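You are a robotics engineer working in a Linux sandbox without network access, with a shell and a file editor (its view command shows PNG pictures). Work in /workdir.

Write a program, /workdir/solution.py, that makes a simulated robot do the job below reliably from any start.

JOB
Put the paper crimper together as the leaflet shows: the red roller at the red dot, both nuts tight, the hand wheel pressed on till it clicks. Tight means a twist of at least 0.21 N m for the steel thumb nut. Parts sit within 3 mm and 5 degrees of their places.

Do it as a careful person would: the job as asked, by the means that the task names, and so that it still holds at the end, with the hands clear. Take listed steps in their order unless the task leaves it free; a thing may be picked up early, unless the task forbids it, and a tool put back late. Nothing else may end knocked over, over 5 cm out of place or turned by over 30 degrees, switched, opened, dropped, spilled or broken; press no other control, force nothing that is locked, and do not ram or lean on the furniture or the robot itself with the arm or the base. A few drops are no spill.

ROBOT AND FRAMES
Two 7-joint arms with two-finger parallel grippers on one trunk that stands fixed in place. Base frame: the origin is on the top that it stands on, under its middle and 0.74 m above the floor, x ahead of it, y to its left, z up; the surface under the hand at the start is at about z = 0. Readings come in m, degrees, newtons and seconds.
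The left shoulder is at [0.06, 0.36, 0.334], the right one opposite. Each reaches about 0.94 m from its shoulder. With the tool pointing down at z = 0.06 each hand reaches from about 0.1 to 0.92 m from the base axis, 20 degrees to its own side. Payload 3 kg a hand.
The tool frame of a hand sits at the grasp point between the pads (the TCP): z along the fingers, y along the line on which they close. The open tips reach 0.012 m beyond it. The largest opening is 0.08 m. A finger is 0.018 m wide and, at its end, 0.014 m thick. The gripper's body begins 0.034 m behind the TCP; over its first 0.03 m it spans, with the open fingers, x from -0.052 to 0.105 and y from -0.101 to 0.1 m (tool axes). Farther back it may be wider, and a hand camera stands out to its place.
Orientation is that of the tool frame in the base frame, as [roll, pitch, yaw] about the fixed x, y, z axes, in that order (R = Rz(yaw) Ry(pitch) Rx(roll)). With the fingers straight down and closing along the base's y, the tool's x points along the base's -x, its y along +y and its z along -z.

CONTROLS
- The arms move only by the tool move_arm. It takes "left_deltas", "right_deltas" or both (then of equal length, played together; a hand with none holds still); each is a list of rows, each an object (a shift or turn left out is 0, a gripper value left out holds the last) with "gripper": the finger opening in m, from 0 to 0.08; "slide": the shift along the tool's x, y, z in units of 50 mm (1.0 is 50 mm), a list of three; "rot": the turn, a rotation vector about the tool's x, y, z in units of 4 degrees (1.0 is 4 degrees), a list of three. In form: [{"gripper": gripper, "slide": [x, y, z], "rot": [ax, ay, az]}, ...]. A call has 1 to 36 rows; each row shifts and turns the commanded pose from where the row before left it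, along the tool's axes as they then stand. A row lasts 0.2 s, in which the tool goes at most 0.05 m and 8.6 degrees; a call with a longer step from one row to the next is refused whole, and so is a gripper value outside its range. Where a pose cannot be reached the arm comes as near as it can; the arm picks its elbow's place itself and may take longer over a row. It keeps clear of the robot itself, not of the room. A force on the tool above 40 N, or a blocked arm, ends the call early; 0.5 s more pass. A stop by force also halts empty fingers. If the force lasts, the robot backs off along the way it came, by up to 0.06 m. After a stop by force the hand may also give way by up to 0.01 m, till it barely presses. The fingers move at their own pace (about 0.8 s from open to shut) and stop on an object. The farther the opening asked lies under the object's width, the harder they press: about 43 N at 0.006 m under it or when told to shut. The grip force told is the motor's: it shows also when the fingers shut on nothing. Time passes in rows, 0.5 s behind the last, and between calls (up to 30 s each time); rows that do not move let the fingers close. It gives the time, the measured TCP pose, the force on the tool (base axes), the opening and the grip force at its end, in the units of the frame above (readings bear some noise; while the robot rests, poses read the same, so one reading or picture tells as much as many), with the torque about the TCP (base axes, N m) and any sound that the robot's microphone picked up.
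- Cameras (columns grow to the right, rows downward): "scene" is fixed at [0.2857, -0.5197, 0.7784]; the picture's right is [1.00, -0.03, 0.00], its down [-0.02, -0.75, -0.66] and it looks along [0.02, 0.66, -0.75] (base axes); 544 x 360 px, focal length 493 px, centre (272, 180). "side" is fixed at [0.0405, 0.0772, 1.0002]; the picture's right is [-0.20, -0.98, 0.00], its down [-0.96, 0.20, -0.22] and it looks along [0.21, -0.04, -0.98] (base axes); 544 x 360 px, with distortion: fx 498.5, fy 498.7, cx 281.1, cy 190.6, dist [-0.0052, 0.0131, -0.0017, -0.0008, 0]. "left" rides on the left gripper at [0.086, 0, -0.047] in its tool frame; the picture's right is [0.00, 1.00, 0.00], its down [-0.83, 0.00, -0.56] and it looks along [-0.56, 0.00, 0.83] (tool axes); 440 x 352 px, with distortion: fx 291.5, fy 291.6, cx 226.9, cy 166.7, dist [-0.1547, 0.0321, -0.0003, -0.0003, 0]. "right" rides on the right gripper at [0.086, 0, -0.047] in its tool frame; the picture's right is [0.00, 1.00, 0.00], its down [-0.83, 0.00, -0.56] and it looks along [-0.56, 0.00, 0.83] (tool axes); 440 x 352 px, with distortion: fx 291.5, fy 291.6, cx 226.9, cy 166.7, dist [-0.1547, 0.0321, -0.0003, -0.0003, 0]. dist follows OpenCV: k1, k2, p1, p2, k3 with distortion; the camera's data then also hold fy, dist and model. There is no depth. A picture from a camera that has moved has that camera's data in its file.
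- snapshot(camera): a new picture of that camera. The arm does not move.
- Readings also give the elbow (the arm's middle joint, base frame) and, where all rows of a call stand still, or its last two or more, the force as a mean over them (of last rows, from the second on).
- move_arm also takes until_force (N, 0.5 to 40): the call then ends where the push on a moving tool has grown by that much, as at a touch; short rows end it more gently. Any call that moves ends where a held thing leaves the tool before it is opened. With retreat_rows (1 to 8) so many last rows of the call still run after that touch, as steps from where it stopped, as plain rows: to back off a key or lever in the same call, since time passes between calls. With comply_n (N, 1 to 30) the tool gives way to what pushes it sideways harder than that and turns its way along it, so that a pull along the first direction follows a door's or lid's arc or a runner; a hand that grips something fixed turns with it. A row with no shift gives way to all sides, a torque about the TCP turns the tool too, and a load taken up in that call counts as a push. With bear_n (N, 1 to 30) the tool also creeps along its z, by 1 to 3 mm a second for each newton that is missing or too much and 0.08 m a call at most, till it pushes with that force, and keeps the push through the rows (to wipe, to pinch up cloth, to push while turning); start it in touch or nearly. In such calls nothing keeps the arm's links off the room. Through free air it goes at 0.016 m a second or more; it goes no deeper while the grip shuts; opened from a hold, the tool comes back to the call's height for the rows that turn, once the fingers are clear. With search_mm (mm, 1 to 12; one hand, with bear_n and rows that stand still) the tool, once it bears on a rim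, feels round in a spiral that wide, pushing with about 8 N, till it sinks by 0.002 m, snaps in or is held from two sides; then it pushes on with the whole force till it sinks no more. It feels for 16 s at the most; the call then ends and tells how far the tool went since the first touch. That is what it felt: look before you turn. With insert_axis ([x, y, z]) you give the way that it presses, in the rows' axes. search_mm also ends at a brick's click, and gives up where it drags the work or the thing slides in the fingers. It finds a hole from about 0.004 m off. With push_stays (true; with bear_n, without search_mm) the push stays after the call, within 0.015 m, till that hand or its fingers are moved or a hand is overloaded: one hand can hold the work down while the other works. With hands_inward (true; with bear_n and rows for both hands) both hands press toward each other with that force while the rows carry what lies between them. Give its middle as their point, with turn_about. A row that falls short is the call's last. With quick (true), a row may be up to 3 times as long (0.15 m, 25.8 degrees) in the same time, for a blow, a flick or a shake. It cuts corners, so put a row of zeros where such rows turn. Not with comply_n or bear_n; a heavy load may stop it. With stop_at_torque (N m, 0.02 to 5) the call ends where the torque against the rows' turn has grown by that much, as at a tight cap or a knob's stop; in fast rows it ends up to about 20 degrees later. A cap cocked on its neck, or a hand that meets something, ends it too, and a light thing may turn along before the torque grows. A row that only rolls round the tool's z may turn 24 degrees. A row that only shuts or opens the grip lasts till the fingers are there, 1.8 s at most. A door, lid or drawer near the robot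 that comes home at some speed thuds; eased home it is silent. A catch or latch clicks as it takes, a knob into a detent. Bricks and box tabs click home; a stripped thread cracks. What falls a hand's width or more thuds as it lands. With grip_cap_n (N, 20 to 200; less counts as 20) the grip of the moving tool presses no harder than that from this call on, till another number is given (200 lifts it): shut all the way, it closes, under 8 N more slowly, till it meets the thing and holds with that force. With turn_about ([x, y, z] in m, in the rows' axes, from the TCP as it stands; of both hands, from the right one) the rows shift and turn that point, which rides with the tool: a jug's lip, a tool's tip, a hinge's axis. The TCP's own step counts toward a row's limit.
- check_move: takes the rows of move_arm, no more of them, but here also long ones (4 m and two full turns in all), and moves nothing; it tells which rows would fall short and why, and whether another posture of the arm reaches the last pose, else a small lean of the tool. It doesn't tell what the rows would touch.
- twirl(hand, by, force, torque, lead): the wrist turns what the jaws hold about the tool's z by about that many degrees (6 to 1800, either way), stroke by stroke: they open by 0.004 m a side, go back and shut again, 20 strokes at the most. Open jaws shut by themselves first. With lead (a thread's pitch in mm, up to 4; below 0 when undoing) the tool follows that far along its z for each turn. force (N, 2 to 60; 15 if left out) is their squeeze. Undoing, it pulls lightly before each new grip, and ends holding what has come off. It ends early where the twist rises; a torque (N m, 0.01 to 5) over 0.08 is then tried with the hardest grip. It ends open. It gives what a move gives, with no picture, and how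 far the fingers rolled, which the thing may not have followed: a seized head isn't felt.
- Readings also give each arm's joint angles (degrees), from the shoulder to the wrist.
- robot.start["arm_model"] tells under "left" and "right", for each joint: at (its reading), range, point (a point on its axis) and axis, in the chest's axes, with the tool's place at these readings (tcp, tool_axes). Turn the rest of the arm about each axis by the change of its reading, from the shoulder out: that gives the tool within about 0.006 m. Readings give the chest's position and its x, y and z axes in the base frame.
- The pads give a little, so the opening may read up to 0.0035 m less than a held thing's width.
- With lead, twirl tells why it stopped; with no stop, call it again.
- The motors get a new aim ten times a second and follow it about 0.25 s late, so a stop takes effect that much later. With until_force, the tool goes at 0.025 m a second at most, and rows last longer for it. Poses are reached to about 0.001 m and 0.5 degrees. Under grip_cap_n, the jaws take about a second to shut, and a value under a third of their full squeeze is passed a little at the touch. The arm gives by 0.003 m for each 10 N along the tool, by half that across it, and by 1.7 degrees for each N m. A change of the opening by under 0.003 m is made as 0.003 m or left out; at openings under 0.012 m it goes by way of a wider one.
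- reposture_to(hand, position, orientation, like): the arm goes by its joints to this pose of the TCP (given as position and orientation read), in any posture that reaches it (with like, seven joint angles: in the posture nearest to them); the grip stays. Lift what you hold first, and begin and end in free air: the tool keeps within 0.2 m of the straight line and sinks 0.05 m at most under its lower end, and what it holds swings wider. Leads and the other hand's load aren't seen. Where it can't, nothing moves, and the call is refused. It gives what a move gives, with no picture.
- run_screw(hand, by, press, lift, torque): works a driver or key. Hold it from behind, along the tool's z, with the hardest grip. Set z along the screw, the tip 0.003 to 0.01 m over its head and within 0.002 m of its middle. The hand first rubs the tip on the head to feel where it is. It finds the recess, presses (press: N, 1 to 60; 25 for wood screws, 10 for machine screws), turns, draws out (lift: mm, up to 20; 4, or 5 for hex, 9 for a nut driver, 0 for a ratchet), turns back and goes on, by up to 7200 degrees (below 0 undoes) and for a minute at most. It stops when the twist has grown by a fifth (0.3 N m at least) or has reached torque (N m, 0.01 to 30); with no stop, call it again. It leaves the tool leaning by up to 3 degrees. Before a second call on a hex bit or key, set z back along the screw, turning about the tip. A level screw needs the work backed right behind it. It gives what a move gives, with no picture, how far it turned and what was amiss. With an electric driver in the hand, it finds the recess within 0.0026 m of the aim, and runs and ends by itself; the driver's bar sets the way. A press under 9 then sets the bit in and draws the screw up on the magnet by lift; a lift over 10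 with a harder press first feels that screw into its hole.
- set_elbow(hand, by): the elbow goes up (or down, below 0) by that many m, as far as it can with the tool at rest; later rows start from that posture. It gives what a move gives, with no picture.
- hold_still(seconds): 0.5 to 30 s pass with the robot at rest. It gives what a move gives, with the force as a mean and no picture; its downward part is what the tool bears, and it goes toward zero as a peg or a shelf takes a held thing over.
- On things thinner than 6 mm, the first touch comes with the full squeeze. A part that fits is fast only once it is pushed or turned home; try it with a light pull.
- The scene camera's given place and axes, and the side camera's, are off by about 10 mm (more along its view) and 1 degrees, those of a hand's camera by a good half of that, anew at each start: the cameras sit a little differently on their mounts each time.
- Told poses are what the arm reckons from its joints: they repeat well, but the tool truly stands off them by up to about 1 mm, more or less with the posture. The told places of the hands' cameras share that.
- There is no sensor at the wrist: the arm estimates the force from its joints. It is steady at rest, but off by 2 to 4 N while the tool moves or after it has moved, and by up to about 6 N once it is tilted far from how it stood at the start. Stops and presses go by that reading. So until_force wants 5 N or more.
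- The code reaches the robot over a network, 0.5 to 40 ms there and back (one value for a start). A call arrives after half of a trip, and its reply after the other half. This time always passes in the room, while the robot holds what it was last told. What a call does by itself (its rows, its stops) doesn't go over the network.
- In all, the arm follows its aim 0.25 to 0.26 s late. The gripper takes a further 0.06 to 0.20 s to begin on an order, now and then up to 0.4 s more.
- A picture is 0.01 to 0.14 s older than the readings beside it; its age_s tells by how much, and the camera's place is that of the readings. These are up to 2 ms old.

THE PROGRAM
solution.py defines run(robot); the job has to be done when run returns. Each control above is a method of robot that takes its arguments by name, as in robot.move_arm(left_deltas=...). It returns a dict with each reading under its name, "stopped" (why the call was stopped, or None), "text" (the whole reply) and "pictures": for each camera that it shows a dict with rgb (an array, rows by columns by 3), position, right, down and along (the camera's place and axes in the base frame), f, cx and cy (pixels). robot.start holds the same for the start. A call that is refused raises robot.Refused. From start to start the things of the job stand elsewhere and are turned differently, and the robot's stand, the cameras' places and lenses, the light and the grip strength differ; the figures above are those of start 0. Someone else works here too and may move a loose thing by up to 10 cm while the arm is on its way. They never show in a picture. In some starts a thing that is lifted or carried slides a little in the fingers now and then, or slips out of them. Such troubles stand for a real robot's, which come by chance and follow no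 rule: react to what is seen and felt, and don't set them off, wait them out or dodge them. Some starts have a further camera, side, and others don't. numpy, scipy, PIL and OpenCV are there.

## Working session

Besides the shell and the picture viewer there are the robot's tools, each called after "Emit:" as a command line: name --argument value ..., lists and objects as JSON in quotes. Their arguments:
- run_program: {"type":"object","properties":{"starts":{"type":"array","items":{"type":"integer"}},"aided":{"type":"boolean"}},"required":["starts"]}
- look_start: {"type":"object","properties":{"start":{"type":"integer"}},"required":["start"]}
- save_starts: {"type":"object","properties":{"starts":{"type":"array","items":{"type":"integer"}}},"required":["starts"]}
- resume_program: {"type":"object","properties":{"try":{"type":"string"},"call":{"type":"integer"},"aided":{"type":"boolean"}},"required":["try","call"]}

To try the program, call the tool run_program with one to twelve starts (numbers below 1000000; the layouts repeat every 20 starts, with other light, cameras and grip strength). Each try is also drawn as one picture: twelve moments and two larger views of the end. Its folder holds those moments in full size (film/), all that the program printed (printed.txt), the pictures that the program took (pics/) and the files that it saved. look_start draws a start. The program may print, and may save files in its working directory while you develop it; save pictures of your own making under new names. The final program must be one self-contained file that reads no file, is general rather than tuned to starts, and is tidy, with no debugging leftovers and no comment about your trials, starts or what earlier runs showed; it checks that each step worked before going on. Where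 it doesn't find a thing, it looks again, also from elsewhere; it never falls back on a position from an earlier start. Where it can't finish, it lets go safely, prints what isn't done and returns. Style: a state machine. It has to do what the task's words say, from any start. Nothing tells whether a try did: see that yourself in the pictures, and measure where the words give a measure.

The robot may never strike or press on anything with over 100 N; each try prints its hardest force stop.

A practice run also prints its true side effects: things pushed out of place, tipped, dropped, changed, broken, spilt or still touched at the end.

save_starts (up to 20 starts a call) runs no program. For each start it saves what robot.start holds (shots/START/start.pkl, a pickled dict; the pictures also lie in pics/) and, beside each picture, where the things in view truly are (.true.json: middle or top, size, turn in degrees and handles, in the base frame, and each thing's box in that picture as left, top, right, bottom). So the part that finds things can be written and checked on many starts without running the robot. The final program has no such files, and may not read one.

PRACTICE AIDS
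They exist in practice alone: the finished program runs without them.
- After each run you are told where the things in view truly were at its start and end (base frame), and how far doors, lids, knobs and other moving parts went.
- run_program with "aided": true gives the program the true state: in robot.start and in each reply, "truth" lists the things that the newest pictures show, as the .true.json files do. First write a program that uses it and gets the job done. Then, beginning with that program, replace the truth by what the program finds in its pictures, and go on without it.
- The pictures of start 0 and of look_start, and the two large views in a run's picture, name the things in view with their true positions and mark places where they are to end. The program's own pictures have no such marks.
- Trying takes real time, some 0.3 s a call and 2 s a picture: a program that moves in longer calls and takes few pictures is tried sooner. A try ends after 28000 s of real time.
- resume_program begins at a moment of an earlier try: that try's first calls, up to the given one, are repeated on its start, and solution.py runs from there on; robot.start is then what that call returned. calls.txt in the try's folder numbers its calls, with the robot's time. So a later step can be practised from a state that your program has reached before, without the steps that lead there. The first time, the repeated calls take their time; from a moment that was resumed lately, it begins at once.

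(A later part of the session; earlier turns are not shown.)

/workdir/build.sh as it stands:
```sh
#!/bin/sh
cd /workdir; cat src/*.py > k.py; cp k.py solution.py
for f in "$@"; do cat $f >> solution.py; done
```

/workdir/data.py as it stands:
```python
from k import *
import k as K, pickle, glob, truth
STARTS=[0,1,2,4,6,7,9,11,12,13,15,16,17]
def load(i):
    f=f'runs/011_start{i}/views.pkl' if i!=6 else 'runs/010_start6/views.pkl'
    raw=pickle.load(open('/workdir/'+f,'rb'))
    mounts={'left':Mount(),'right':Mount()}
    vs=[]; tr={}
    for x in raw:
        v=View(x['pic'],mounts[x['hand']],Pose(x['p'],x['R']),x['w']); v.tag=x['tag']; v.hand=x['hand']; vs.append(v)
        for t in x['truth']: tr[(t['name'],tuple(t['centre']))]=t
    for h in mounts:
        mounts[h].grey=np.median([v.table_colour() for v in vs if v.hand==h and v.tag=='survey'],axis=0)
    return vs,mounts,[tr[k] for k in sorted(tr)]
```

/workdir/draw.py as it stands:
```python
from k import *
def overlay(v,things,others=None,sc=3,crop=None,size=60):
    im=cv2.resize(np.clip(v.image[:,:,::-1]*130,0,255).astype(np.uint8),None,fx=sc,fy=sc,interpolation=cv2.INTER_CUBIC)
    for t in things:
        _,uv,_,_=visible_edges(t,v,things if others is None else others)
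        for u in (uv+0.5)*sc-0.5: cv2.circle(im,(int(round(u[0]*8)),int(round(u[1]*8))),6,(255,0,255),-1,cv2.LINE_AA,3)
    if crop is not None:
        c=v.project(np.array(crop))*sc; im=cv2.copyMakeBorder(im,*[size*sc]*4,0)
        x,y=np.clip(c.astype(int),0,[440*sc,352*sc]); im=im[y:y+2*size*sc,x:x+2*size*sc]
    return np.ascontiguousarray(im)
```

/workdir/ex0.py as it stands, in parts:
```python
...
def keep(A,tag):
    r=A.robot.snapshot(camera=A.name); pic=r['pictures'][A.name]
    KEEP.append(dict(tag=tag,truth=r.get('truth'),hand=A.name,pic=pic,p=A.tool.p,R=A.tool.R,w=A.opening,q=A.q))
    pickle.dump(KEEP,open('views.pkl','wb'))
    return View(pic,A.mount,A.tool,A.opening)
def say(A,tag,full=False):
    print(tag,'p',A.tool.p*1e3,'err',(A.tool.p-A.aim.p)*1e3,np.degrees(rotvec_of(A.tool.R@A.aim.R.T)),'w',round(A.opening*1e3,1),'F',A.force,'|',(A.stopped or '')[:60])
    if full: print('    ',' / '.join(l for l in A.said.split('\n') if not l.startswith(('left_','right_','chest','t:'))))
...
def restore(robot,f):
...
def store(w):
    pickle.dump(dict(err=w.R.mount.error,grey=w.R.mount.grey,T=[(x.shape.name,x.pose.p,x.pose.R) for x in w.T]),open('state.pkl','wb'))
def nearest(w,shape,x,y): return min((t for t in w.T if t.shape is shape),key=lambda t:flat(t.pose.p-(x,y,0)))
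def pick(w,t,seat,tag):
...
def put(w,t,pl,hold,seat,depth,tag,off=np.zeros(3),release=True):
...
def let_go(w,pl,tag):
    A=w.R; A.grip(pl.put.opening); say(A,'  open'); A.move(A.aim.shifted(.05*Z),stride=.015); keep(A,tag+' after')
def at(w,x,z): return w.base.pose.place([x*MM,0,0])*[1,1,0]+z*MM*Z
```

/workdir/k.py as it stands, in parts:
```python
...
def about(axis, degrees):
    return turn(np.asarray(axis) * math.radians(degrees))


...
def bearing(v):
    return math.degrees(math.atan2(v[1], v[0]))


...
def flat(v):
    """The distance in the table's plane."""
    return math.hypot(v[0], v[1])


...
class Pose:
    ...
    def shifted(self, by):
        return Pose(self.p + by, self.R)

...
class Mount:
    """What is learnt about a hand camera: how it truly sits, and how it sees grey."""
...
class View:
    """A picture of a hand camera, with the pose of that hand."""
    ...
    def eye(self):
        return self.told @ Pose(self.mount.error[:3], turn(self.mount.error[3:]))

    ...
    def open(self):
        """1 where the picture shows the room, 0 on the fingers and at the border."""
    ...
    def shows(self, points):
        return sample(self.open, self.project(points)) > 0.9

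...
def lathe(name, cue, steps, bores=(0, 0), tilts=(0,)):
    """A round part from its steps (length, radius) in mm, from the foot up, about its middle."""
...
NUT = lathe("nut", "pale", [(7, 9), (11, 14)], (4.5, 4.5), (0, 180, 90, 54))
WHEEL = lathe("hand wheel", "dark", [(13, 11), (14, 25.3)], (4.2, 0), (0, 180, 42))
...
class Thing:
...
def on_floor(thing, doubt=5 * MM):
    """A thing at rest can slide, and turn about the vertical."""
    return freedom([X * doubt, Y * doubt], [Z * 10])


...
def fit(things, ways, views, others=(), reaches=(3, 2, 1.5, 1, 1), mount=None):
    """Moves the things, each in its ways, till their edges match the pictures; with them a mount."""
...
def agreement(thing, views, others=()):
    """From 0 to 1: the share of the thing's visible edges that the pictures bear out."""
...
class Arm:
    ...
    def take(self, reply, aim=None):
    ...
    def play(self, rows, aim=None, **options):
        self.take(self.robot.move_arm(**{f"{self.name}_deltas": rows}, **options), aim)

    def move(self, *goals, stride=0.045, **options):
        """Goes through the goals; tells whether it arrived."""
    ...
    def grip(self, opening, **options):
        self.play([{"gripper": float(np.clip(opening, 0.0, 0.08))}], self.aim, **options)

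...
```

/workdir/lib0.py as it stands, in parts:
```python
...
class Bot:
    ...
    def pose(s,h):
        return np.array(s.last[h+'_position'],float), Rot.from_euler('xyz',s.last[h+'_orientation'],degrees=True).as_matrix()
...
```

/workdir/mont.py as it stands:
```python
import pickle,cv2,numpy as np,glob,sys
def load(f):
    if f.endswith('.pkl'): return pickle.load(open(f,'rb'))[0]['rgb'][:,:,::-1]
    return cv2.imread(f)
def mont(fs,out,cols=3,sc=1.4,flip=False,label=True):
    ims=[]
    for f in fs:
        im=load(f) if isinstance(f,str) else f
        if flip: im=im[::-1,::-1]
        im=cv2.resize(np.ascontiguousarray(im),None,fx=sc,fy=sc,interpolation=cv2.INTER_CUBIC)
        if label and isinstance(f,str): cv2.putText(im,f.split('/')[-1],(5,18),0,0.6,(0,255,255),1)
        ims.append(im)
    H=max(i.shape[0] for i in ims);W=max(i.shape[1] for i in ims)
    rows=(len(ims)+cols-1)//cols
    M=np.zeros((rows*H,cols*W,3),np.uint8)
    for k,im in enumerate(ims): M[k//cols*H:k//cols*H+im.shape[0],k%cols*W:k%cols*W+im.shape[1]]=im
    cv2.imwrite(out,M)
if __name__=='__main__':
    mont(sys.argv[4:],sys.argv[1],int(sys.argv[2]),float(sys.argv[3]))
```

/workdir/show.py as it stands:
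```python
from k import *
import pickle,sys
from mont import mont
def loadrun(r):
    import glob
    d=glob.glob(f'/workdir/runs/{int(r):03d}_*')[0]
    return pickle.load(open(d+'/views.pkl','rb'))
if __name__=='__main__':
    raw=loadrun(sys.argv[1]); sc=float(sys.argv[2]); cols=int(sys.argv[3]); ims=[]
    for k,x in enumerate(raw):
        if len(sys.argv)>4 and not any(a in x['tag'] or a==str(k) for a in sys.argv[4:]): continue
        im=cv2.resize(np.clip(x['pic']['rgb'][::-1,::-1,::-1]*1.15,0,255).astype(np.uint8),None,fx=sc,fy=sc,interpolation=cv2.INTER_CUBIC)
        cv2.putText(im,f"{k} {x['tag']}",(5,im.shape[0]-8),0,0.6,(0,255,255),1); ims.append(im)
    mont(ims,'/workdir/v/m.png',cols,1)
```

```bash
cd /workdir && cat > ex1.py <<'EOF'
STRETCHED=28
def run(robot):
    w=restore(robot,'/workdir/runs/018_start18/state.pkl'); A=w.R
    t=nearest(w,NUT,.408,.009); t.pose=Pose(at(w,-66,117),np.eye(3))
    for k in range(2):
        A.take(robot.twirl(hand='right',by=720,lead=1.25,torque=0.3,force=15)); say(A,'twirl',True); print(A.tool.p[2],bearing(-A.tool.R[:,0]))
    A.move(A.aim.shifted(.05*Z)); keep(A,'nut after')
    t=nearest(w,WHEEL,0,0); seat=at(w,-15.5,131.5); tag='wheel'
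    pl,hold=pick(w,t,seat,tag)
    g=Pose(seat-pl.put.tool.R@hold.p,pl.put.tool.R); A.move(g.shifted(.05*Z)); keep(A,'wheel above'); A.move(g.shifted(.018*Z),stride=.01); say(A,'over')
    A.move(g,stride=0.002,until_force=6); say(A,'touch',True); print((A.tool@hold).p*1e3); keep(A,'wheel touch'); t.pose=A.tool@hold; store(w)
    for f in (12,20,30):
        A.move(A.aim.shifted(-.014*Z),stride=0.0015,until_force=f); say(A,'press',True); print((A.tool@hold).p*1e3)
    keep(A,'wheel pressed'); let_go(w,pl,tag)
EOF
./build.sh ex0.py ex1.py; tail -1 runs/018_start18/calls.txt
```

```text
215 533.3 s snapshot
```

Emit:
resume_program --try "018_start18" --call 215

```text
start 18: the program ran to its end; ended at 717 s after 30 calls; force stops 0; side effects: none; picture: runs/019_start18/film.png
truly, at the start (base frame, m): brass bush middle [0.289, 0.275, 0.008], turned -116.0 degrees; brass bush middle [0.497, 0.214, 0.008], turned 10.0 degrees; spacer sleeve middle [0.483, 0.342, 0.066], turned -87.0 degrees; idle roller middle [0.414, 0.206, 0.055], turned 110.0 degrees; brass bush middle [0.365, 0.02, 0.008], turned -20.0 degrees; brass bush middle [0.382, -0.036, 0.008], turned 86.0 degrees; spacer sleeve middle [0.471, -0.19, 0.066], turned -99.0 degrees; drive roller middle [0.44, -0.014, 0.062], turned -60.0 degrees; bearing plate middle [0.281, 0.126, 0.005], turned -76.0 degrees; steel thumb nut middle [0.344, 0.249, 0.009], turned -143.0 degrees; steel thumb nut middle [0.337, -0.056, 0.009], turned 22.0 degrees; hand wheel middle [0.48, 0.077, 0.014], turned -93.0 degrees; paper crimper leaflet middle [0.643, 0.111, 0.133], turned -88.0 degrees; parts block middle [0.445, -0.155, 0.022], turned -99.0 degrees; heart tile middle [0.378, -0.283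, 0.013], turned -86.0 degrees; brass thumb nut middle [0.508, -0.33, 0.009], turned 90.0 degrees
truly, at the end (base frame, m): brass bush middle [0.408, 0.06, 0.109], turned 177.0 degrees; spacer sleeve middle [0.408, 0.141, 0.058], turned -37.0 degrees; idle roller middle [0.408, 0.091, 0.062], turned 109.0 degrees; brass bush middle [0.365, 0.02, 0.008], turned -20.0 degrees; spacer sleeve middle [0.408, 0.009, 0.058], turned -119.0 degrees; drive roller middle [0.408, 0.06, 0.069], turned -51.0 degrees; bearing plate middle [0.408, 0.075, 0.103], turned -90.0 degrees; steel thumb nut middle [0.344, 0.249, 0.009], turned -143.0 degrees; steel thumb nut middle [0.408, 0.009, 0.117], turned 10.0 degrees; hand wheel middle [0.408, 0.06, 0.133], turned 17.0 degrees; paper crimper leaflet middle [0.643, 0.111, 0.133], turned -88.0 degrees; parts block middle [0.445, -0.155, 0.022], turned -99.0 degrees; parts block middle [0.453, 0.31, 0.022], turned -87.0 degrees; heart tile middle [0.378, -0.283, 0.013], turned -86.0 degrees; letter n tile middle [0.378, -0.34, 0.013], turned -93.0 degrees
twirl p [408.6   8.4 126. ] err [0. 0. 0.] [0. 0. 0.] w 41.9 F [-0.9  0.7 -1. ] | the twist at the wrist rose to the torque asked for
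     fingers rolled: 326.0 / strokes: 8 / stopped: the twist at the wrist rose to the torque asked for
0.126 114.9
twirl p [408.    9.1 126.4] err [0. 0. 0.] [0. 0. 0.] w 42.2 F [-0.1  1.3 -1.8] | 
     fingers rolled: 545.0 / strokes: 8
0.1264 170.70000000000002
== wheel cost 3.6 hold [-3.73  0.   17.32] yaws 19.999999999999996 130.0 pitch 34.99999999999999
  refit [0.28 0.4  0.  ] 0.31
  down p [486.3  79.1  30.4] err [-0.45 -0.66  0.07] [-0.08 -0.03  0.06] w 65.0 F [-2.6  1.3 -0.1] | 
  shut p [486.3  79.1  30.2] err [-0.45 -0.66 -0.13] [-0.11  0.07  0.06] w 50.6 F [-2.8  1.4  0.1] | 
  inhand [-0.37 -0.25  0.18] 0.23
over p [404.   64.4 165.5] err [ 0.15 -0.25 -0.4 ] [ 0.31  0.26 -0.1 ] w 50.6 F [-0.4 -1.  -1.2] | 
touch p [404.4  64.7 150.5] err [0.55 0.05 2.6 ] [ 0.15  0.13 -0.1 ] w 50.6 F [-0.6 -2.   3.3] | 
     right joints allow a turn about the tool's z of: [170.0, -170.0]
[408.36  59.96 134.08]
press p [404.5  64.7 150.5] err [0. 0. 0.] [0. 0. 0.] w 50.6 F [-0.5 -1.5  0.2] | stopped in row 5 (right hand): the force on the tool changed
     right joints allow a turn about the tool's z of: [170.0, -170.0] / stopped in row 5 (right hand): the force on the tool changed by as much as was asked; the commanded pose now lies on the row's line, as far along as the tool got
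[408.52  59.93 134.1 ]
press p [404.   65.5 149.3] err [0. 0. 0.] [0. 0. 0.] w 50.6 F [-0.3 -2.2 -0.4] | stopped in row 8 (right hand): the force on the tool changed
     right joints allow a turn about the tool's z of: [170.0, -170.0] / heard: snap / stopped in row 8 (right hand): the force on the tool changed by as much as was asked; the commanded pose now lies on the row's line, as far along as the tool got
[408.    60.71 132.9 ]
press p [404.2  64.9 149.3] err [0. 0. 0.] [0. 0. 0.] w 50.6 F [-0.5 -1.6 -0.1] | stopped in row 10 (right hand): the force on the tool change
     right joints allow a turn about the tool's z of: [170.0, -170.0] / stopped in row 10 (right hand): the force on the tool changed by as much as was asked; the commanded pose now lies on the row's line, as far along as the tool got
[408.22  60.13 132.9 ]
  open p [404.2  64.9 149.1] err [ 0.   0.  -0.2] [0. 0. 0.] w 65.3 F [-0.4 -1.7 -1.1] |
```

```bash
cd /workdir
cat > ex1.py <<'EOF'
STRETCHED=28
def run(robot):
    s0=pickle.load(open('/workdir/shots/0/start.pkl','rb'))
    w=restore(robot,'/workdir/runs/018_start18/state.pkl'); A=w.R
    A.grip(0); 
    def mom(tag):
        r=robot.hold_still(seconds=0.5); A.take(r,A.aim); print(tag,'yaw %.2f aim %.2f'%(bearing(-A.tool.R[:,0]),bearing(-A.aim.R[:,0])),r['right_moment'],r['right_force'],r['right_finger_force'],r.get('heard'))
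        return r
    m0=mom('shut')
    for k in range(12):
        A.play([{'rot':[0,0,0.3]}],A.aim@Pose(np.zeros(3),about(Z,1.2))); r=mom(k)
        if abs(r['right_moment'][2]-m0['right_moment'][2])>0.7: break
    A.grip(0.042); mom('open')
EOF
./build.sh ex0.py ex1.py; sed -n 215,219p runs/019_start18/calls.txt; python3 - <<'EOF'
import sys; sys.path.insert(0,'/workdir')
from show import *
ims=[]
for r,ks in ((18,(0,1,3,4)),(19,(0,1,2,6))):
    raw=loadrun(r)
    for k in ks:
        x=raw[k]; im=cv2.resize(np.clip(x['pic']['rgb'][::-1,::-1,::-1]*1.0,0,255).astype(np.uint8)[:260,90:350],None,fx=1.8,fy=1.8,interpolation=cv2.INTER_CUBIC)
        cv2.putText(im,f"{k} {x['tag']}",(5,im.shape[0]-8),0,0.6,(0,255,255),1); ims.append(im)
mont(ims,'/workdir/v/m.png',4,1)
EOF
```

```text
215 533.3 s snapshot
216 534.4 s hold_still
217 591.0 s twirl
218 655.0 s twirl
219 656.1 s move_arm
```

View /workdir/v/m.png

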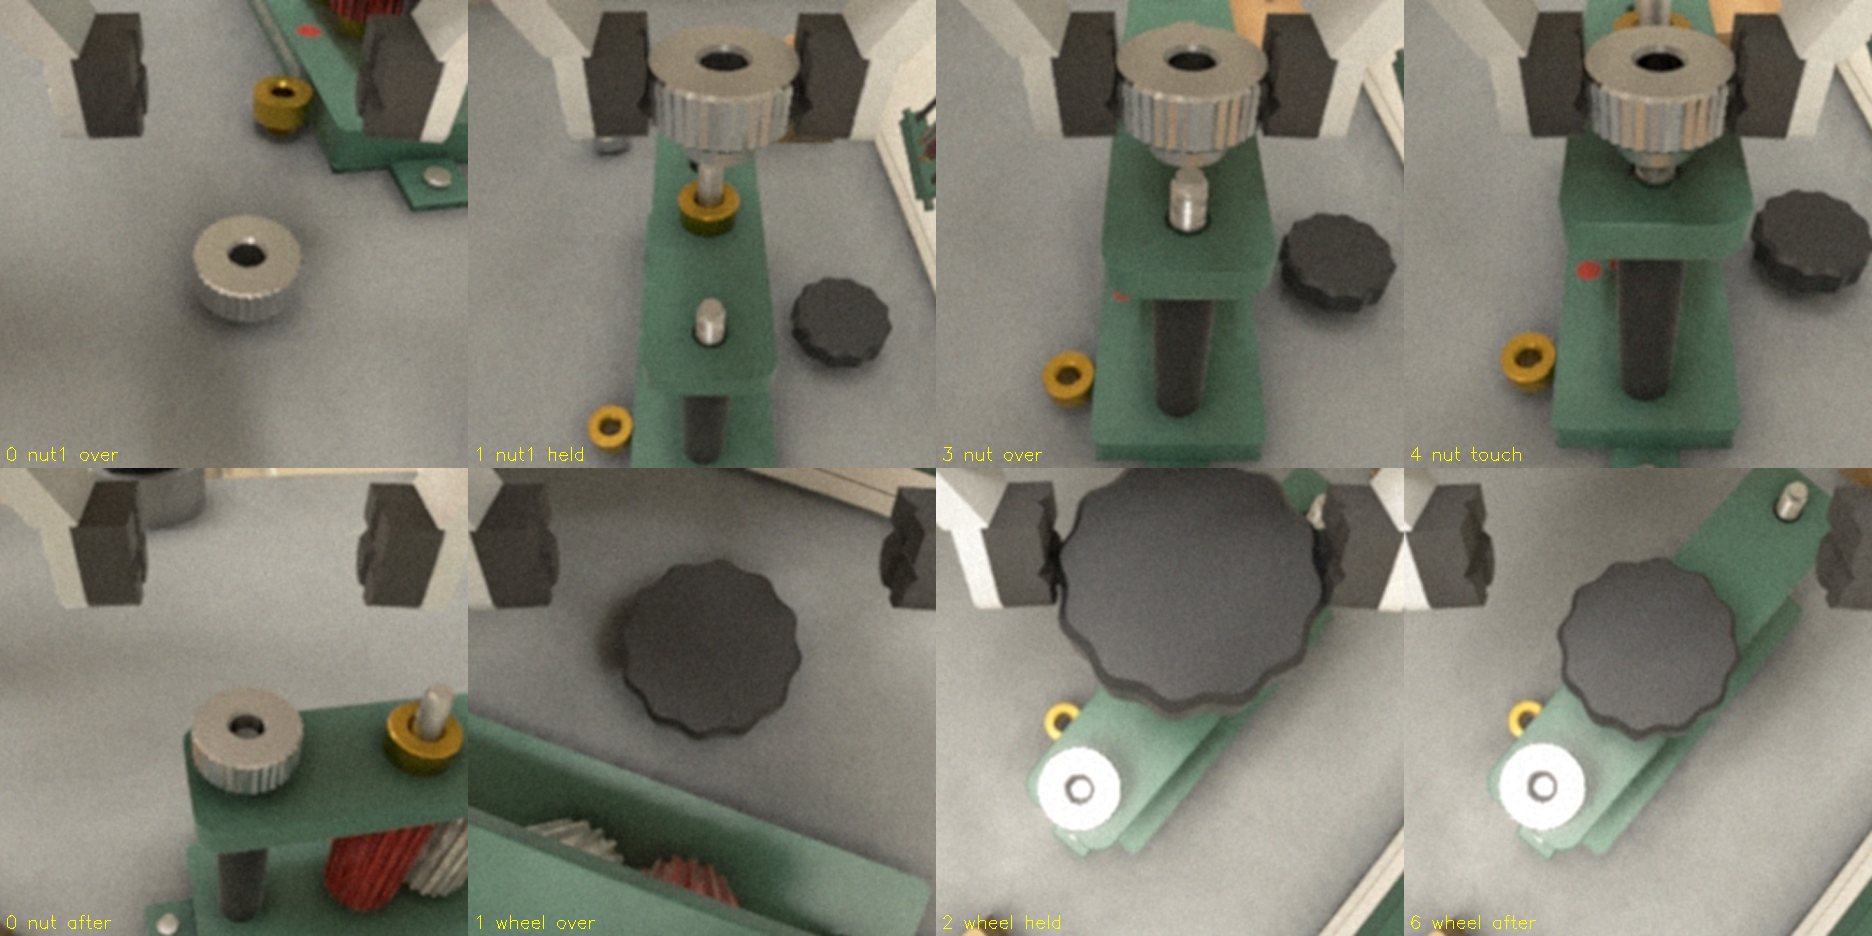

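Emit:
resume_program --try "019_start18" --call 217

```text
start 18: the program ran to its end; ended at 616 s after 29 calls; force stops 0; side effects: none; picture: runs/020_start18/film.png
truly, at the start (base frame, m): brass bush middle [0.289, 0.275, 0.008], turned -116.0 degrees; brass bush middle [0.497, 0.214, 0.008], turned 10.0 degrees; spacer sleeve middle [0.483, 0.342, 0.066], turned -87.0 degrees; idle roller middle [0.414, 0.206, 0.055], turned 110.0 degrees; brass bush middle [0.365, 0.02, 0.008], turned -20.0 degrees; brass bush middle [0.382, -0.036, 0.008], turned 86.0 degrees; spacer sleeve middle [0.471, -0.19, 0.066], turned -99.0 degrees; drive roller middle [0.44, -0.014, 0.062], turned -60.0 degrees; bearing plate middle [0.281, 0.126, 0.005], turned -76.0 degrees; steel thumb nut middle [0.344, 0.249, 0.009], turned -143.0 degrees; steel thumb nut middle [0.337, -0.056, 0.009], turned 22.0 degrees; hand wheel middle [0.48, 0.077, 0.014], turned -93.0 degrees; paper crimper leaflet middle [0.643, 0.111, 0.133], turned -88.0 degrees; parts block middle [0.445, -0.155, 0.022], turned -99.0 degrees; heart tile middle [0.378, -0.283, 0.013], turned -86.0 degrees; brass thumb nut middle [0.508, -0.33, 0.009], turned 90.0 degrees
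truly, at the end (base frame, m): brass bush middle [0.409, 0.06, 0.109], turned -175.0 degrees; spacer sleeve middle [0.408, 0.141, 0.058], turned -37.0 degrees; idle roller middle [0.408, 0.091, 0.062], turned 109.0 degrees; brass bush middle [0.365, 0.02, 0.008], turned -20.0 degrees; spacer sleeve middle [0.408, 0.009, 0.058], turned -119.0 degrees; drive roller middle [0.409, 0.06, 0.069], turned -50.0 degrees; bearing plate middle [0.408, 0.075, 0.103], turned -90.0 degrees; steel thumb nut middle [0.344, 0.249, 0.009], turned -143.0 degrees; steel thumb nut middle [0.408, 0.009, 0.117], turned 5.0 degrees; hand wheel middle [0.48, 0.077, 0.014], turned -93.0 degrees; parts block middle [0.445, -0.155, 0.022], turned -99.0 degrees; paper crimper leaflet middle [0.643, 0.111, 0.133], turned -88.0 degrees; heart tile middle [0.378, -0.283, 0.013], turned -86.0 degrees; parts block middle [0.453, 0.31, 0.022], turned -87.0 degrees; letter n tile middle [0.378, -0.34, 0.013], turned -93.0 degrees
shut yaw 115.00 aim 114.90 [-0.15, 0.13, -0.04] [-1.4, -0.4, 0.5] 30.4 None
0 yaw 114.10 aim 113.70 [-0.15, 0.16, 0.17] [-0.2, 0.5, -1.2] 29.9 None
1 yaw 113.00 aim 112.50 [-0.19, 0.27, 0.21] [-0.2, 0.3, -1.1] 30.4 None
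2 yaw 111.80 aim 111.30 [0.01, 0.01, 0.14] [-1.1, -0.1, -0.7] 30.5 None
3 yaw 110.80 aim 110.10 [-0.08, 0.05, 0.29] [-0.9, 0.0, -0.7] 30.2 None
4 yaw 109.50 aim 108.90 [-0.07, 0.07, 0.12] [-0.7, 0.2, -0.4] 29.9 None
5 yaw 108.10 aim 107.70 [-0.23, 0.05, 0.11] [-0.2, 0.4, -0.9] 29.9 None
6 yaw 107.00 aim 106.50 [-0.06, -0.04, 0.15] [-0.9, 1.1, -1.0] 29.6 None
7 yaw 105.90 aim 105.30 [-0.17, -0.06, -0.03] [-0.7, 0.8, -0.8] 30.7 None
8 yaw 104.70 aim 104.10 [-0.08, 0.09, 0.03] [-0.7, 0.3, -0.4] 29.9 None
9 yaw 103.50 aim 102.90 [-0.1, -0.08, 0.2] [-0.7, 1.3, -0.7] 30.0 None
10 yaw 102.10 aim 101.70 [-0.26, -0.15, 0.05] [-1.1, 0.4, 0.0] 29.9 None
11 yaw 100.90 aim 100.50 [-0.31, -0.15, -0.05] [-1.2, 0.4, 0.3] 29.6 None
open yaw 100.40 aim 100.50 [-0.28, -0.08, -0.24] [-0.8, 1.3, -0.9] 0.1 None
```

```bash
cd /workdir && cat > ex1.py <<'EOF'
STRETCHED=28
def run(robot):
    w=restore(robot,'/workdir/runs/018_start18/state.pkl'); A=w.R
    def mom(tag):
        M=[robot.hold_still(seconds=0.5) for _ in range(10)]; r=M[-1]; A.take(r,A.aim); m=[x['right_moment'][2] for x in M]
        tr=[t for t in robot.snapshot(camera='right')['truth'] if 'steel' in t['name'] and t['centre'][2]>.1]
        print(tag,'yaw %.1f lag %.2f'%(bearing(-A.tool.R[:,0]),bearing(-A.tool.R[:,0])-bearing(-A.aim.R[:,0])),'Mz %.2f sd %.2f'%(np.mean(m),np.std(m)),r['right_finger_force'],r.get('heard'),tr and tr[0]['yaw'])
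        return r,tr
    r,tr=mom('open'); print(tr, [k for k in r if k.startswith('right')])
    A.grip(0); mom('shut')
    for k in range(9):
        n=2 if k<3 else 10
        A.play([{'rot':[0,0,0.3]}]*n,A.aim@Pose(np.zeros(3),about(Z,1.2*n))); mom(k)
        if A.stopped or 'heard' in A.said: print(A.said[-200:])
    A.grip(0.042); mom('open')
EOF
./build.sh ex0.py ex1.py
```

```text
(no output)
```

Emit:
resume_program --try "019_start18" --call 217 --aided true

```text
start 18: the program ran to its end; ended at 733 s after 144 calls; force stops 0; side effects: none; picture: runs/021_start18/film.png
truly, at the start (base frame, m): brass bush middle [0.289, 0.275, 0.008], turned -116.0 degrees; brass bush middle [0.497, 0.214, 0.008], turned 10.0 degrees; spacer sleeve middle [0.483, 0.342, 0.066], turned -87.0 degrees; idle roller middle [0.414, 0.206, 0.055], turned 110.0 degrees; brass bush middle [0.365, 0.02, 0.008], turned -20.0 degrees; brass bush middle [0.382, -0.036, 0.008], turned 86.0 degrees; spacer sleeve middle [0.471, -0.19, 0.066], turned -99.0 degrees; drive roller middle [0.44, -0.014, 0.062], turned -60.0 degrees; bearing plate middle [0.281, 0.126, 0.005], turned -76.0 degrees; steel thumb nut middle [0.344, 0.249, 0.009], turned -143.0 degrees; steel thumb nut middle [0.337, -0.056, 0.009], turned 22.0 degrees; hand wheel middle [0.48, 0.077, 0.014], turned -93.0 degrees; paper crimper leaflet middle [0.643, 0.111, 0.133], turned -88.0 degrees; parts block middle [0.445, -0.155, 0.022], turned -99.0 degrees; heart tile middle [0.378, -0.283, 0.013], turned -86.0 degrees; brass thumb nut middle [0.508, -0.33, 0.009], turned 90.0 degrees
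truly, at the end (base frame, m): brass bush middle [0.409, 0.06, 0.109], turned -175.0 degrees; brass bush middle [0.408, 0.091, 0.019], turned -90.0 degrees; spacer sleeve middle [0.408, 0.141, 0.058], turned -37.0 degrees; idle roller middle [0.408, 0.091, 0.062], turned 109.0 degrees; brass bush middle [0.365, 0.02, 0.008], turned -20.0 degrees; brass bush middle [0.409, 0.059, 0.019], turned -103.0 degrees; spacer sleeve middle [0.408, 0.009, 0.058], turned -119.0 degrees; drive roller middle [0.409, 0.06, 0.069], turned -50.0 degrees; bearing plate middle [0.408, 0.075, 0.103], turned -90.0 degrees; steel thumb nut middle [0.344, 0.249, 0.009], turned -143.0 degrees; steel thumb nut middle [0.408, 0.009, 0.117], turned 4.0 degrees; hand wheel middle [0.48, 0.077, 0.014], turned -93.0 degrees; parts block middle [0.445, -0.155, 0.022], turned -99.0 degrees; paper crimper leaflet middle [0.643, 0.111, 0.133], turned -88.0 degrees; heart tile middle [0.378, -0.283, 0.013], turned -86.0 degrees; parts block middle [0.453, 0.31, 0.022], turned -87.0 degrees
open yaw 114.9 lag 0.00 Mz -0.02 sd 0.00 0.0 None 11.0
[{'name': 'steel thumb nut', 'centre': [0.408, 0.009, 0.117], 'size': [0.028, 0.028, 0.018], 'yaw': 11.0, 'tilt': 0, 'foot_top_z': [0.108, 0.126]}] ['right_position', 'right_orientation', 'right_force', 'right_mean force', 'right_moment', 'right_gripper_width', 'right_finger_force', 'right_joint angles', 'right_elbow']
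shut yaw 115.0 lag 0.10 Mz 0.01 sd 0.03 29.8 None 11.0
0 yaw 112.7 lag 0.20 Mz 0.15 sd 0.05 29.4 None 9.0
1 yaw 110.4 lag 0.30 Mz 0.23 sd 0.07 30.3 None 8.0
2 yaw 108.0 lag 0.30 Mz 0.14 sd 0.05 30.6 None 7.0
3 yaw 95.6 lag -0.10 Mz 0.01 sd 0.05 30.2 None 6.0
4 yaw 83.7 lag 0.00 Mz -0.06 sd 0.03 30.9 None 6.0
5 yaw 71.8 lag 0.10 Mz 0.21 sd 0.05 29.7 None 6.0
6 yaw 59.9 lag 0.20 Mz -0.11 sd 0.08 30.1 None 5.0
7 yaw 47.8 lag 0.10 Mz 0.03 sd 0.06 30.3 None 5.0
8 yaw 35.8 lag 0.11 Mz -0.11 sd 0.10 29.9 None 4.0
open yaw 35.8 lag 0.11 Mz -0.13 sd 0.01 0.1 None 4.0
```

```bash
cd /workdir && cat > ex1.py <<'EOF'
STRETCHED=28
def run(robot):
    w=restore(robot,'/workdir/runs/018_start18/state.pkl'); A=w.R
    def ny():
        tr=[t for t in robot.snapshot(camera='right')['truth'] if 'steel' in t['name'] and t['centre'][2]>.1]; return tr and tr[0]['yaw']
    start=A.aim
    for shut in (0,1):
      for tq in ((0.1,0.2,0.3) if not shut else (0.2,0.3,0.4,0.5,0.6,0.8,1.0)):
        A.grip(0.042); A.move(start); 
        if shut: A.grip(0,grip_cap_n=200)
        m0=robot.hold_still(seconds=0.5)
        r=robot.move_arm(right_deltas=[{'rot':[0,0,0.5]}]*12,stop_at_torque=tq); A.take(r,A.aim@Pose(np.zeros(3),about(Z,24)))
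        print(shut,tq,'rolled %.1f'%(bearing(-start.R[:,0])-bearing(-A.tool.R[:,0])),'dMz %.2f'%(r['right_moment'][2]-m0['right_moment'][2]),r['right_finger_force'],(r['stopped'] or '')[:70],r.get('heard'),ny())
    A.grip(0.042); A.move(start)
    for tq in (0.5,0.8):
        A.take(robot.twirl(hand='right',by=120,lead=1.25,torque=tq,force=60)); say(A,'twirl',True); print(ny())
EOF
./build.sh ex0.py ex1.py
```

```text
(no output)
```

Emit:
resume_program --try "019_start18" --call 217 --aided true

```text
start 18: the program ran to its end; ended at 693 s after 64 calls; force stops 0; side effects: none; picture: runs/022_start18/film.png
truly, at the start (base frame, m): brass bush middle [0.289, 0.275, 0.008], turned -116.0 degrees; brass bush middle [0.497, 0.214, 0.008], turned 10.0 degrees; spacer sleeve middle [0.483, 0.342, 0.066], turned -87.0 degrees; idle roller middle [0.414, 0.206, 0.055], turned 110.0 degrees; brass bush middle [0.365, 0.02, 0.008], turned -20.0 degrees; brass bush middle [0.382, -0.036, 0.008], turned 86.0 degrees; spacer sleeve middle [0.471, -0.19, 0.066], turned -99.0 degrees; drive roller middle [0.44, -0.014, 0.062], turned -60.0 degrees; bearing plate middle [0.281, 0.126, 0.005], turned -76.0 degrees; steel thumb nut middle [0.344, 0.249, 0.009], turned -143.0 degrees; steel thumb nut middle [0.337, -0.056, 0.009], turned 22.0 degrees; hand wheel middle [0.48, 0.077, 0.014], turned -93.0 degrees; paper crimper leaflet middle [0.643, 0.111, 0.133], turned -88.0 degrees; parts block middle [0.445, -0.155, 0.022], turned -99.0 degrees; heart tile middle [0.378, -0.283, 0.013], turned -86.0 degrees; brass thumb nut middle [0.508, -0.33, 0.009], turned 90.0 degrees
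truly, at the end (base frame, m): brass bush middle [0.409, 0.06, 0.109], turned -175.0 degrees; brass bush middle [0.408, 0.091, 0.019], turned -90.0 degrees; spacer sleeve middle [0.408, 0.141, 0.058], turned -37.0 degrees; idle roller middle [0.408, 0.091, 0.062], turned 109.0 degrees; brass bush middle [0.365, 0.02, 0.008], turned -20.0 degrees; brass bush middle [0.409, 0.059, 0.019], turned -103.0 degrees; spacer sleeve middle [0.408, 0.009, 0.058], turned -119.0 degrees; drive roller middle [0.409, 0.06, 0.069], turned -50.0 degrees; bearing plate middle [0.408, 0.075, 0.103], turned -90.0 degrees; steel thumb nut middle [0.344, 0.249, 0.009], turned -143.0 degrees; steel thumb nut middle [0.408, 0.009, 0.117], turned 4.0 degrees; hand wheel middle [0.48, 0.077, 0.014], turned -93.0 degrees; parts block middle [0.445, -0.155, 0.022], turned -99.0 degrees; paper crimper leaflet middle [0.643, 0.111, 0.133], turned -88.0 degrees; heart tile middle [0.378, -0.283, 0.013], turned -86.0 degrees; parts block middle [0.453, 0.31, 0.022], turned -87.0 degrees
0 0.1 rolled 5.3 dMz 0.08 0.0 stopped in row 4 (right hand): the torque grew by the amount asked; th None 11.0
0 0.2 rolled 23.7 dMz -0.14 0.1  None 11.0
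0 0.3 rolled 23.7 dMz 0.06 0.0  None 11.0
1 0.2 rolled 0.3 dMz -0.31 30.3 stopped in row 2 (right hand): the torque grew by the amount asked; th None 10.0
1 0.3 rolled 0.7 dMz -0.08 30.0 stopped in row 2 (right hand): the torque grew by the amount asked; th None 10.0
1 0.4 rolled 23.7 dMz -0.24 30.1  None 7.0
1 0.5 rolled 4.0 dMz 0.12 29.7 stopped in row 4 (right hand): the torque grew by the amount asked; th None 7.0
1 0.6 rolled 23.5 dMz -0.04 30.4  None 6.0
1 0.8 rolled 23.3 dMz 0.18 29.9  None 6.0
1 1.0 rolled 23.5 dMz 0.13 29.9  None 5.0
twirl p [409.1   9.4 126.2] err [0. 0. 0.] [0. 0. 0.] w 42.2 F [-1.5  0.4 -0.7] | 
     fingers rolled: 120.0 / strokes: 3
4.0
twirl p [408.8   9.4 126.1] err [0. 0. 0.] [0. 0. 0.] w 42.2 F [-0.1  0.5  0.1] | 
     fingers rolled: 120.0 / strokes: 2
4.0
```

```bash
cd /workdir
cat > dims.py <<'EOF'
from data import *
from show import loadrun
from draw import overlay
from mont import mont
import sys
np.set_printoptions(precision=2,suppress=True,linewidth=200)
cal=pickle.load(open('cal.pkl','rb'))
def cases(name,starts=(0,1,4,7,12,13)):
    out=[]
    for i in starts:
        vs,m,tr=load(i)
        for h in m: m[h].error=cal[i,h][0]
        for t in tr:
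            if t['name']==name and not t['tilt']:
                c=np.array(t['centre']); V=[v for v in vs if v.hand=='right' and v.shows(c[None])[0]]
                V=sorted(V,key=lambda v:np.linalg.norm(v.eye.p-c))[:4]
                if V and np.linalg.norm(V[0].eye.p-c)<0.3: out.append((c,V))
    st=pickle.load(open('runs/012_start18/state.pkl','rb')); m=Mount(); m.error=st['err']; m.grey=st['grey']
    for t in st['tr']:
        if t['name']==name:
            c=np.array(t['centre']); V=[]
            for r in (13,14,15,17,18,19):
                for x in loadrun(r):
                    v=View(x['pic'],m,Pose(x['p'],x['R']),x['w'])
                    if 'over' in x['tag'] and flat(x['p']-c)<0.025 and x['p'][2]<c[2]+0.12: V.append(v)
            if V: out+= [(c,V)]*2
    return out
def score(make,p,C):
    s=make(*p); tot=0
    for c,V in C:
        t=Thing(s,Pose(c.copy(),np.eye(3))); fit([t],[on_floor(t)],V,reaches=(2,1.5,1)); tot+=agreement(t,V)
    return tot/len(C)
def tune(make,p,steps,C):
    p=list(p); best=score(make,p,C)
    for scale in (1,0.5,0.25):
        for k,st in enumerate(steps):
            for sg in (1,-1):
                while st:
                    q=list(p); q[k]+=sg*st*scale; s=score(make,q,C)
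                    if s>best+5e-4: best,p=s,q
                    else: break
    print(np.array(p),round(best,3)); return make(*p)
J={'bush':('brass bush',lambda a,b,c,d:lathe('b','',[(a,b),(16-a,c)],(d,d)),(7,6,10.5,4.5),(.8,.4,.3,.4)),
   'nut':('steel thumb nut',lambda a,b,c,d:lathe('b','',[(a,b),(18-a,c)],(d,d)),(7,9,14,4.5),(.8,.8,.3,.4)),
   'wheel':('hand wheel',lambda a,b,c,d:lathe('b','',[(a,b),(d-a,c)],(0,0)),(13,11,25.3,27),(1,0,.4,0)),
   'sleeve':('spacer sleeve',lambda a,b:lathe('b','',[(80,a)],(b,b)),(9,5),(.3,.4)),
   'drive':('drive roller',lambda a,b,c:lathe('b','',[(a,b),(70,c),(54-a,b)]),(20,4,14.7),(.8,.3,.3)),
   'idler':('idle roller',lambda a,b,c:lathe('b','',[(a,b),(110-2*a,c),(a,b)]),(20,4,14.7),(.8,.3,.3))}
ims=[]
for k in sys.argv[1:]:
    n,make,p,st=J[k]; C=cases(n)[-10:]; print(k,len(C),end=' '); s=tune(make,p,st,C)
    for c,V in (C[-1],C[0]):
        t=Thing(s,Pose(c.copy(),np.eye(3))); fit([t],[on_floor(t)],V); z=int(max(22,s.size*300/np.linalg.norm(V[0].eye.p-c)*1.1)); z=min(z,110)
        ims.append(cv2.resize(overlay(V[0],[t],sc=6,crop=t.pose.p,size=z)[::-1,::-1].copy(),(420,420),interpolation=cv2.INTER_AREA))
mont(ims,'v/m.png',4,1)
EOF
time python3 dims.py bush nut wheel sleeve drive idler
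```

```text
bush 10 [ 7.8   5.2  10.43  4.1 ] 0.621
nut 10 [ 7.6  8.4 13.4  4.7] 0.563
wheel 7 [15.  11.  24.9 27. ] 0.382
sleeve 10 [8.7 4.4] 0.807
drive 5 [20.4   4.   15.15] 0.554
idler 7 [19.6   3.85 15.3 ] 0.456
real	1m8.112s
user	0m57.197s
sys	0m5.124s
```

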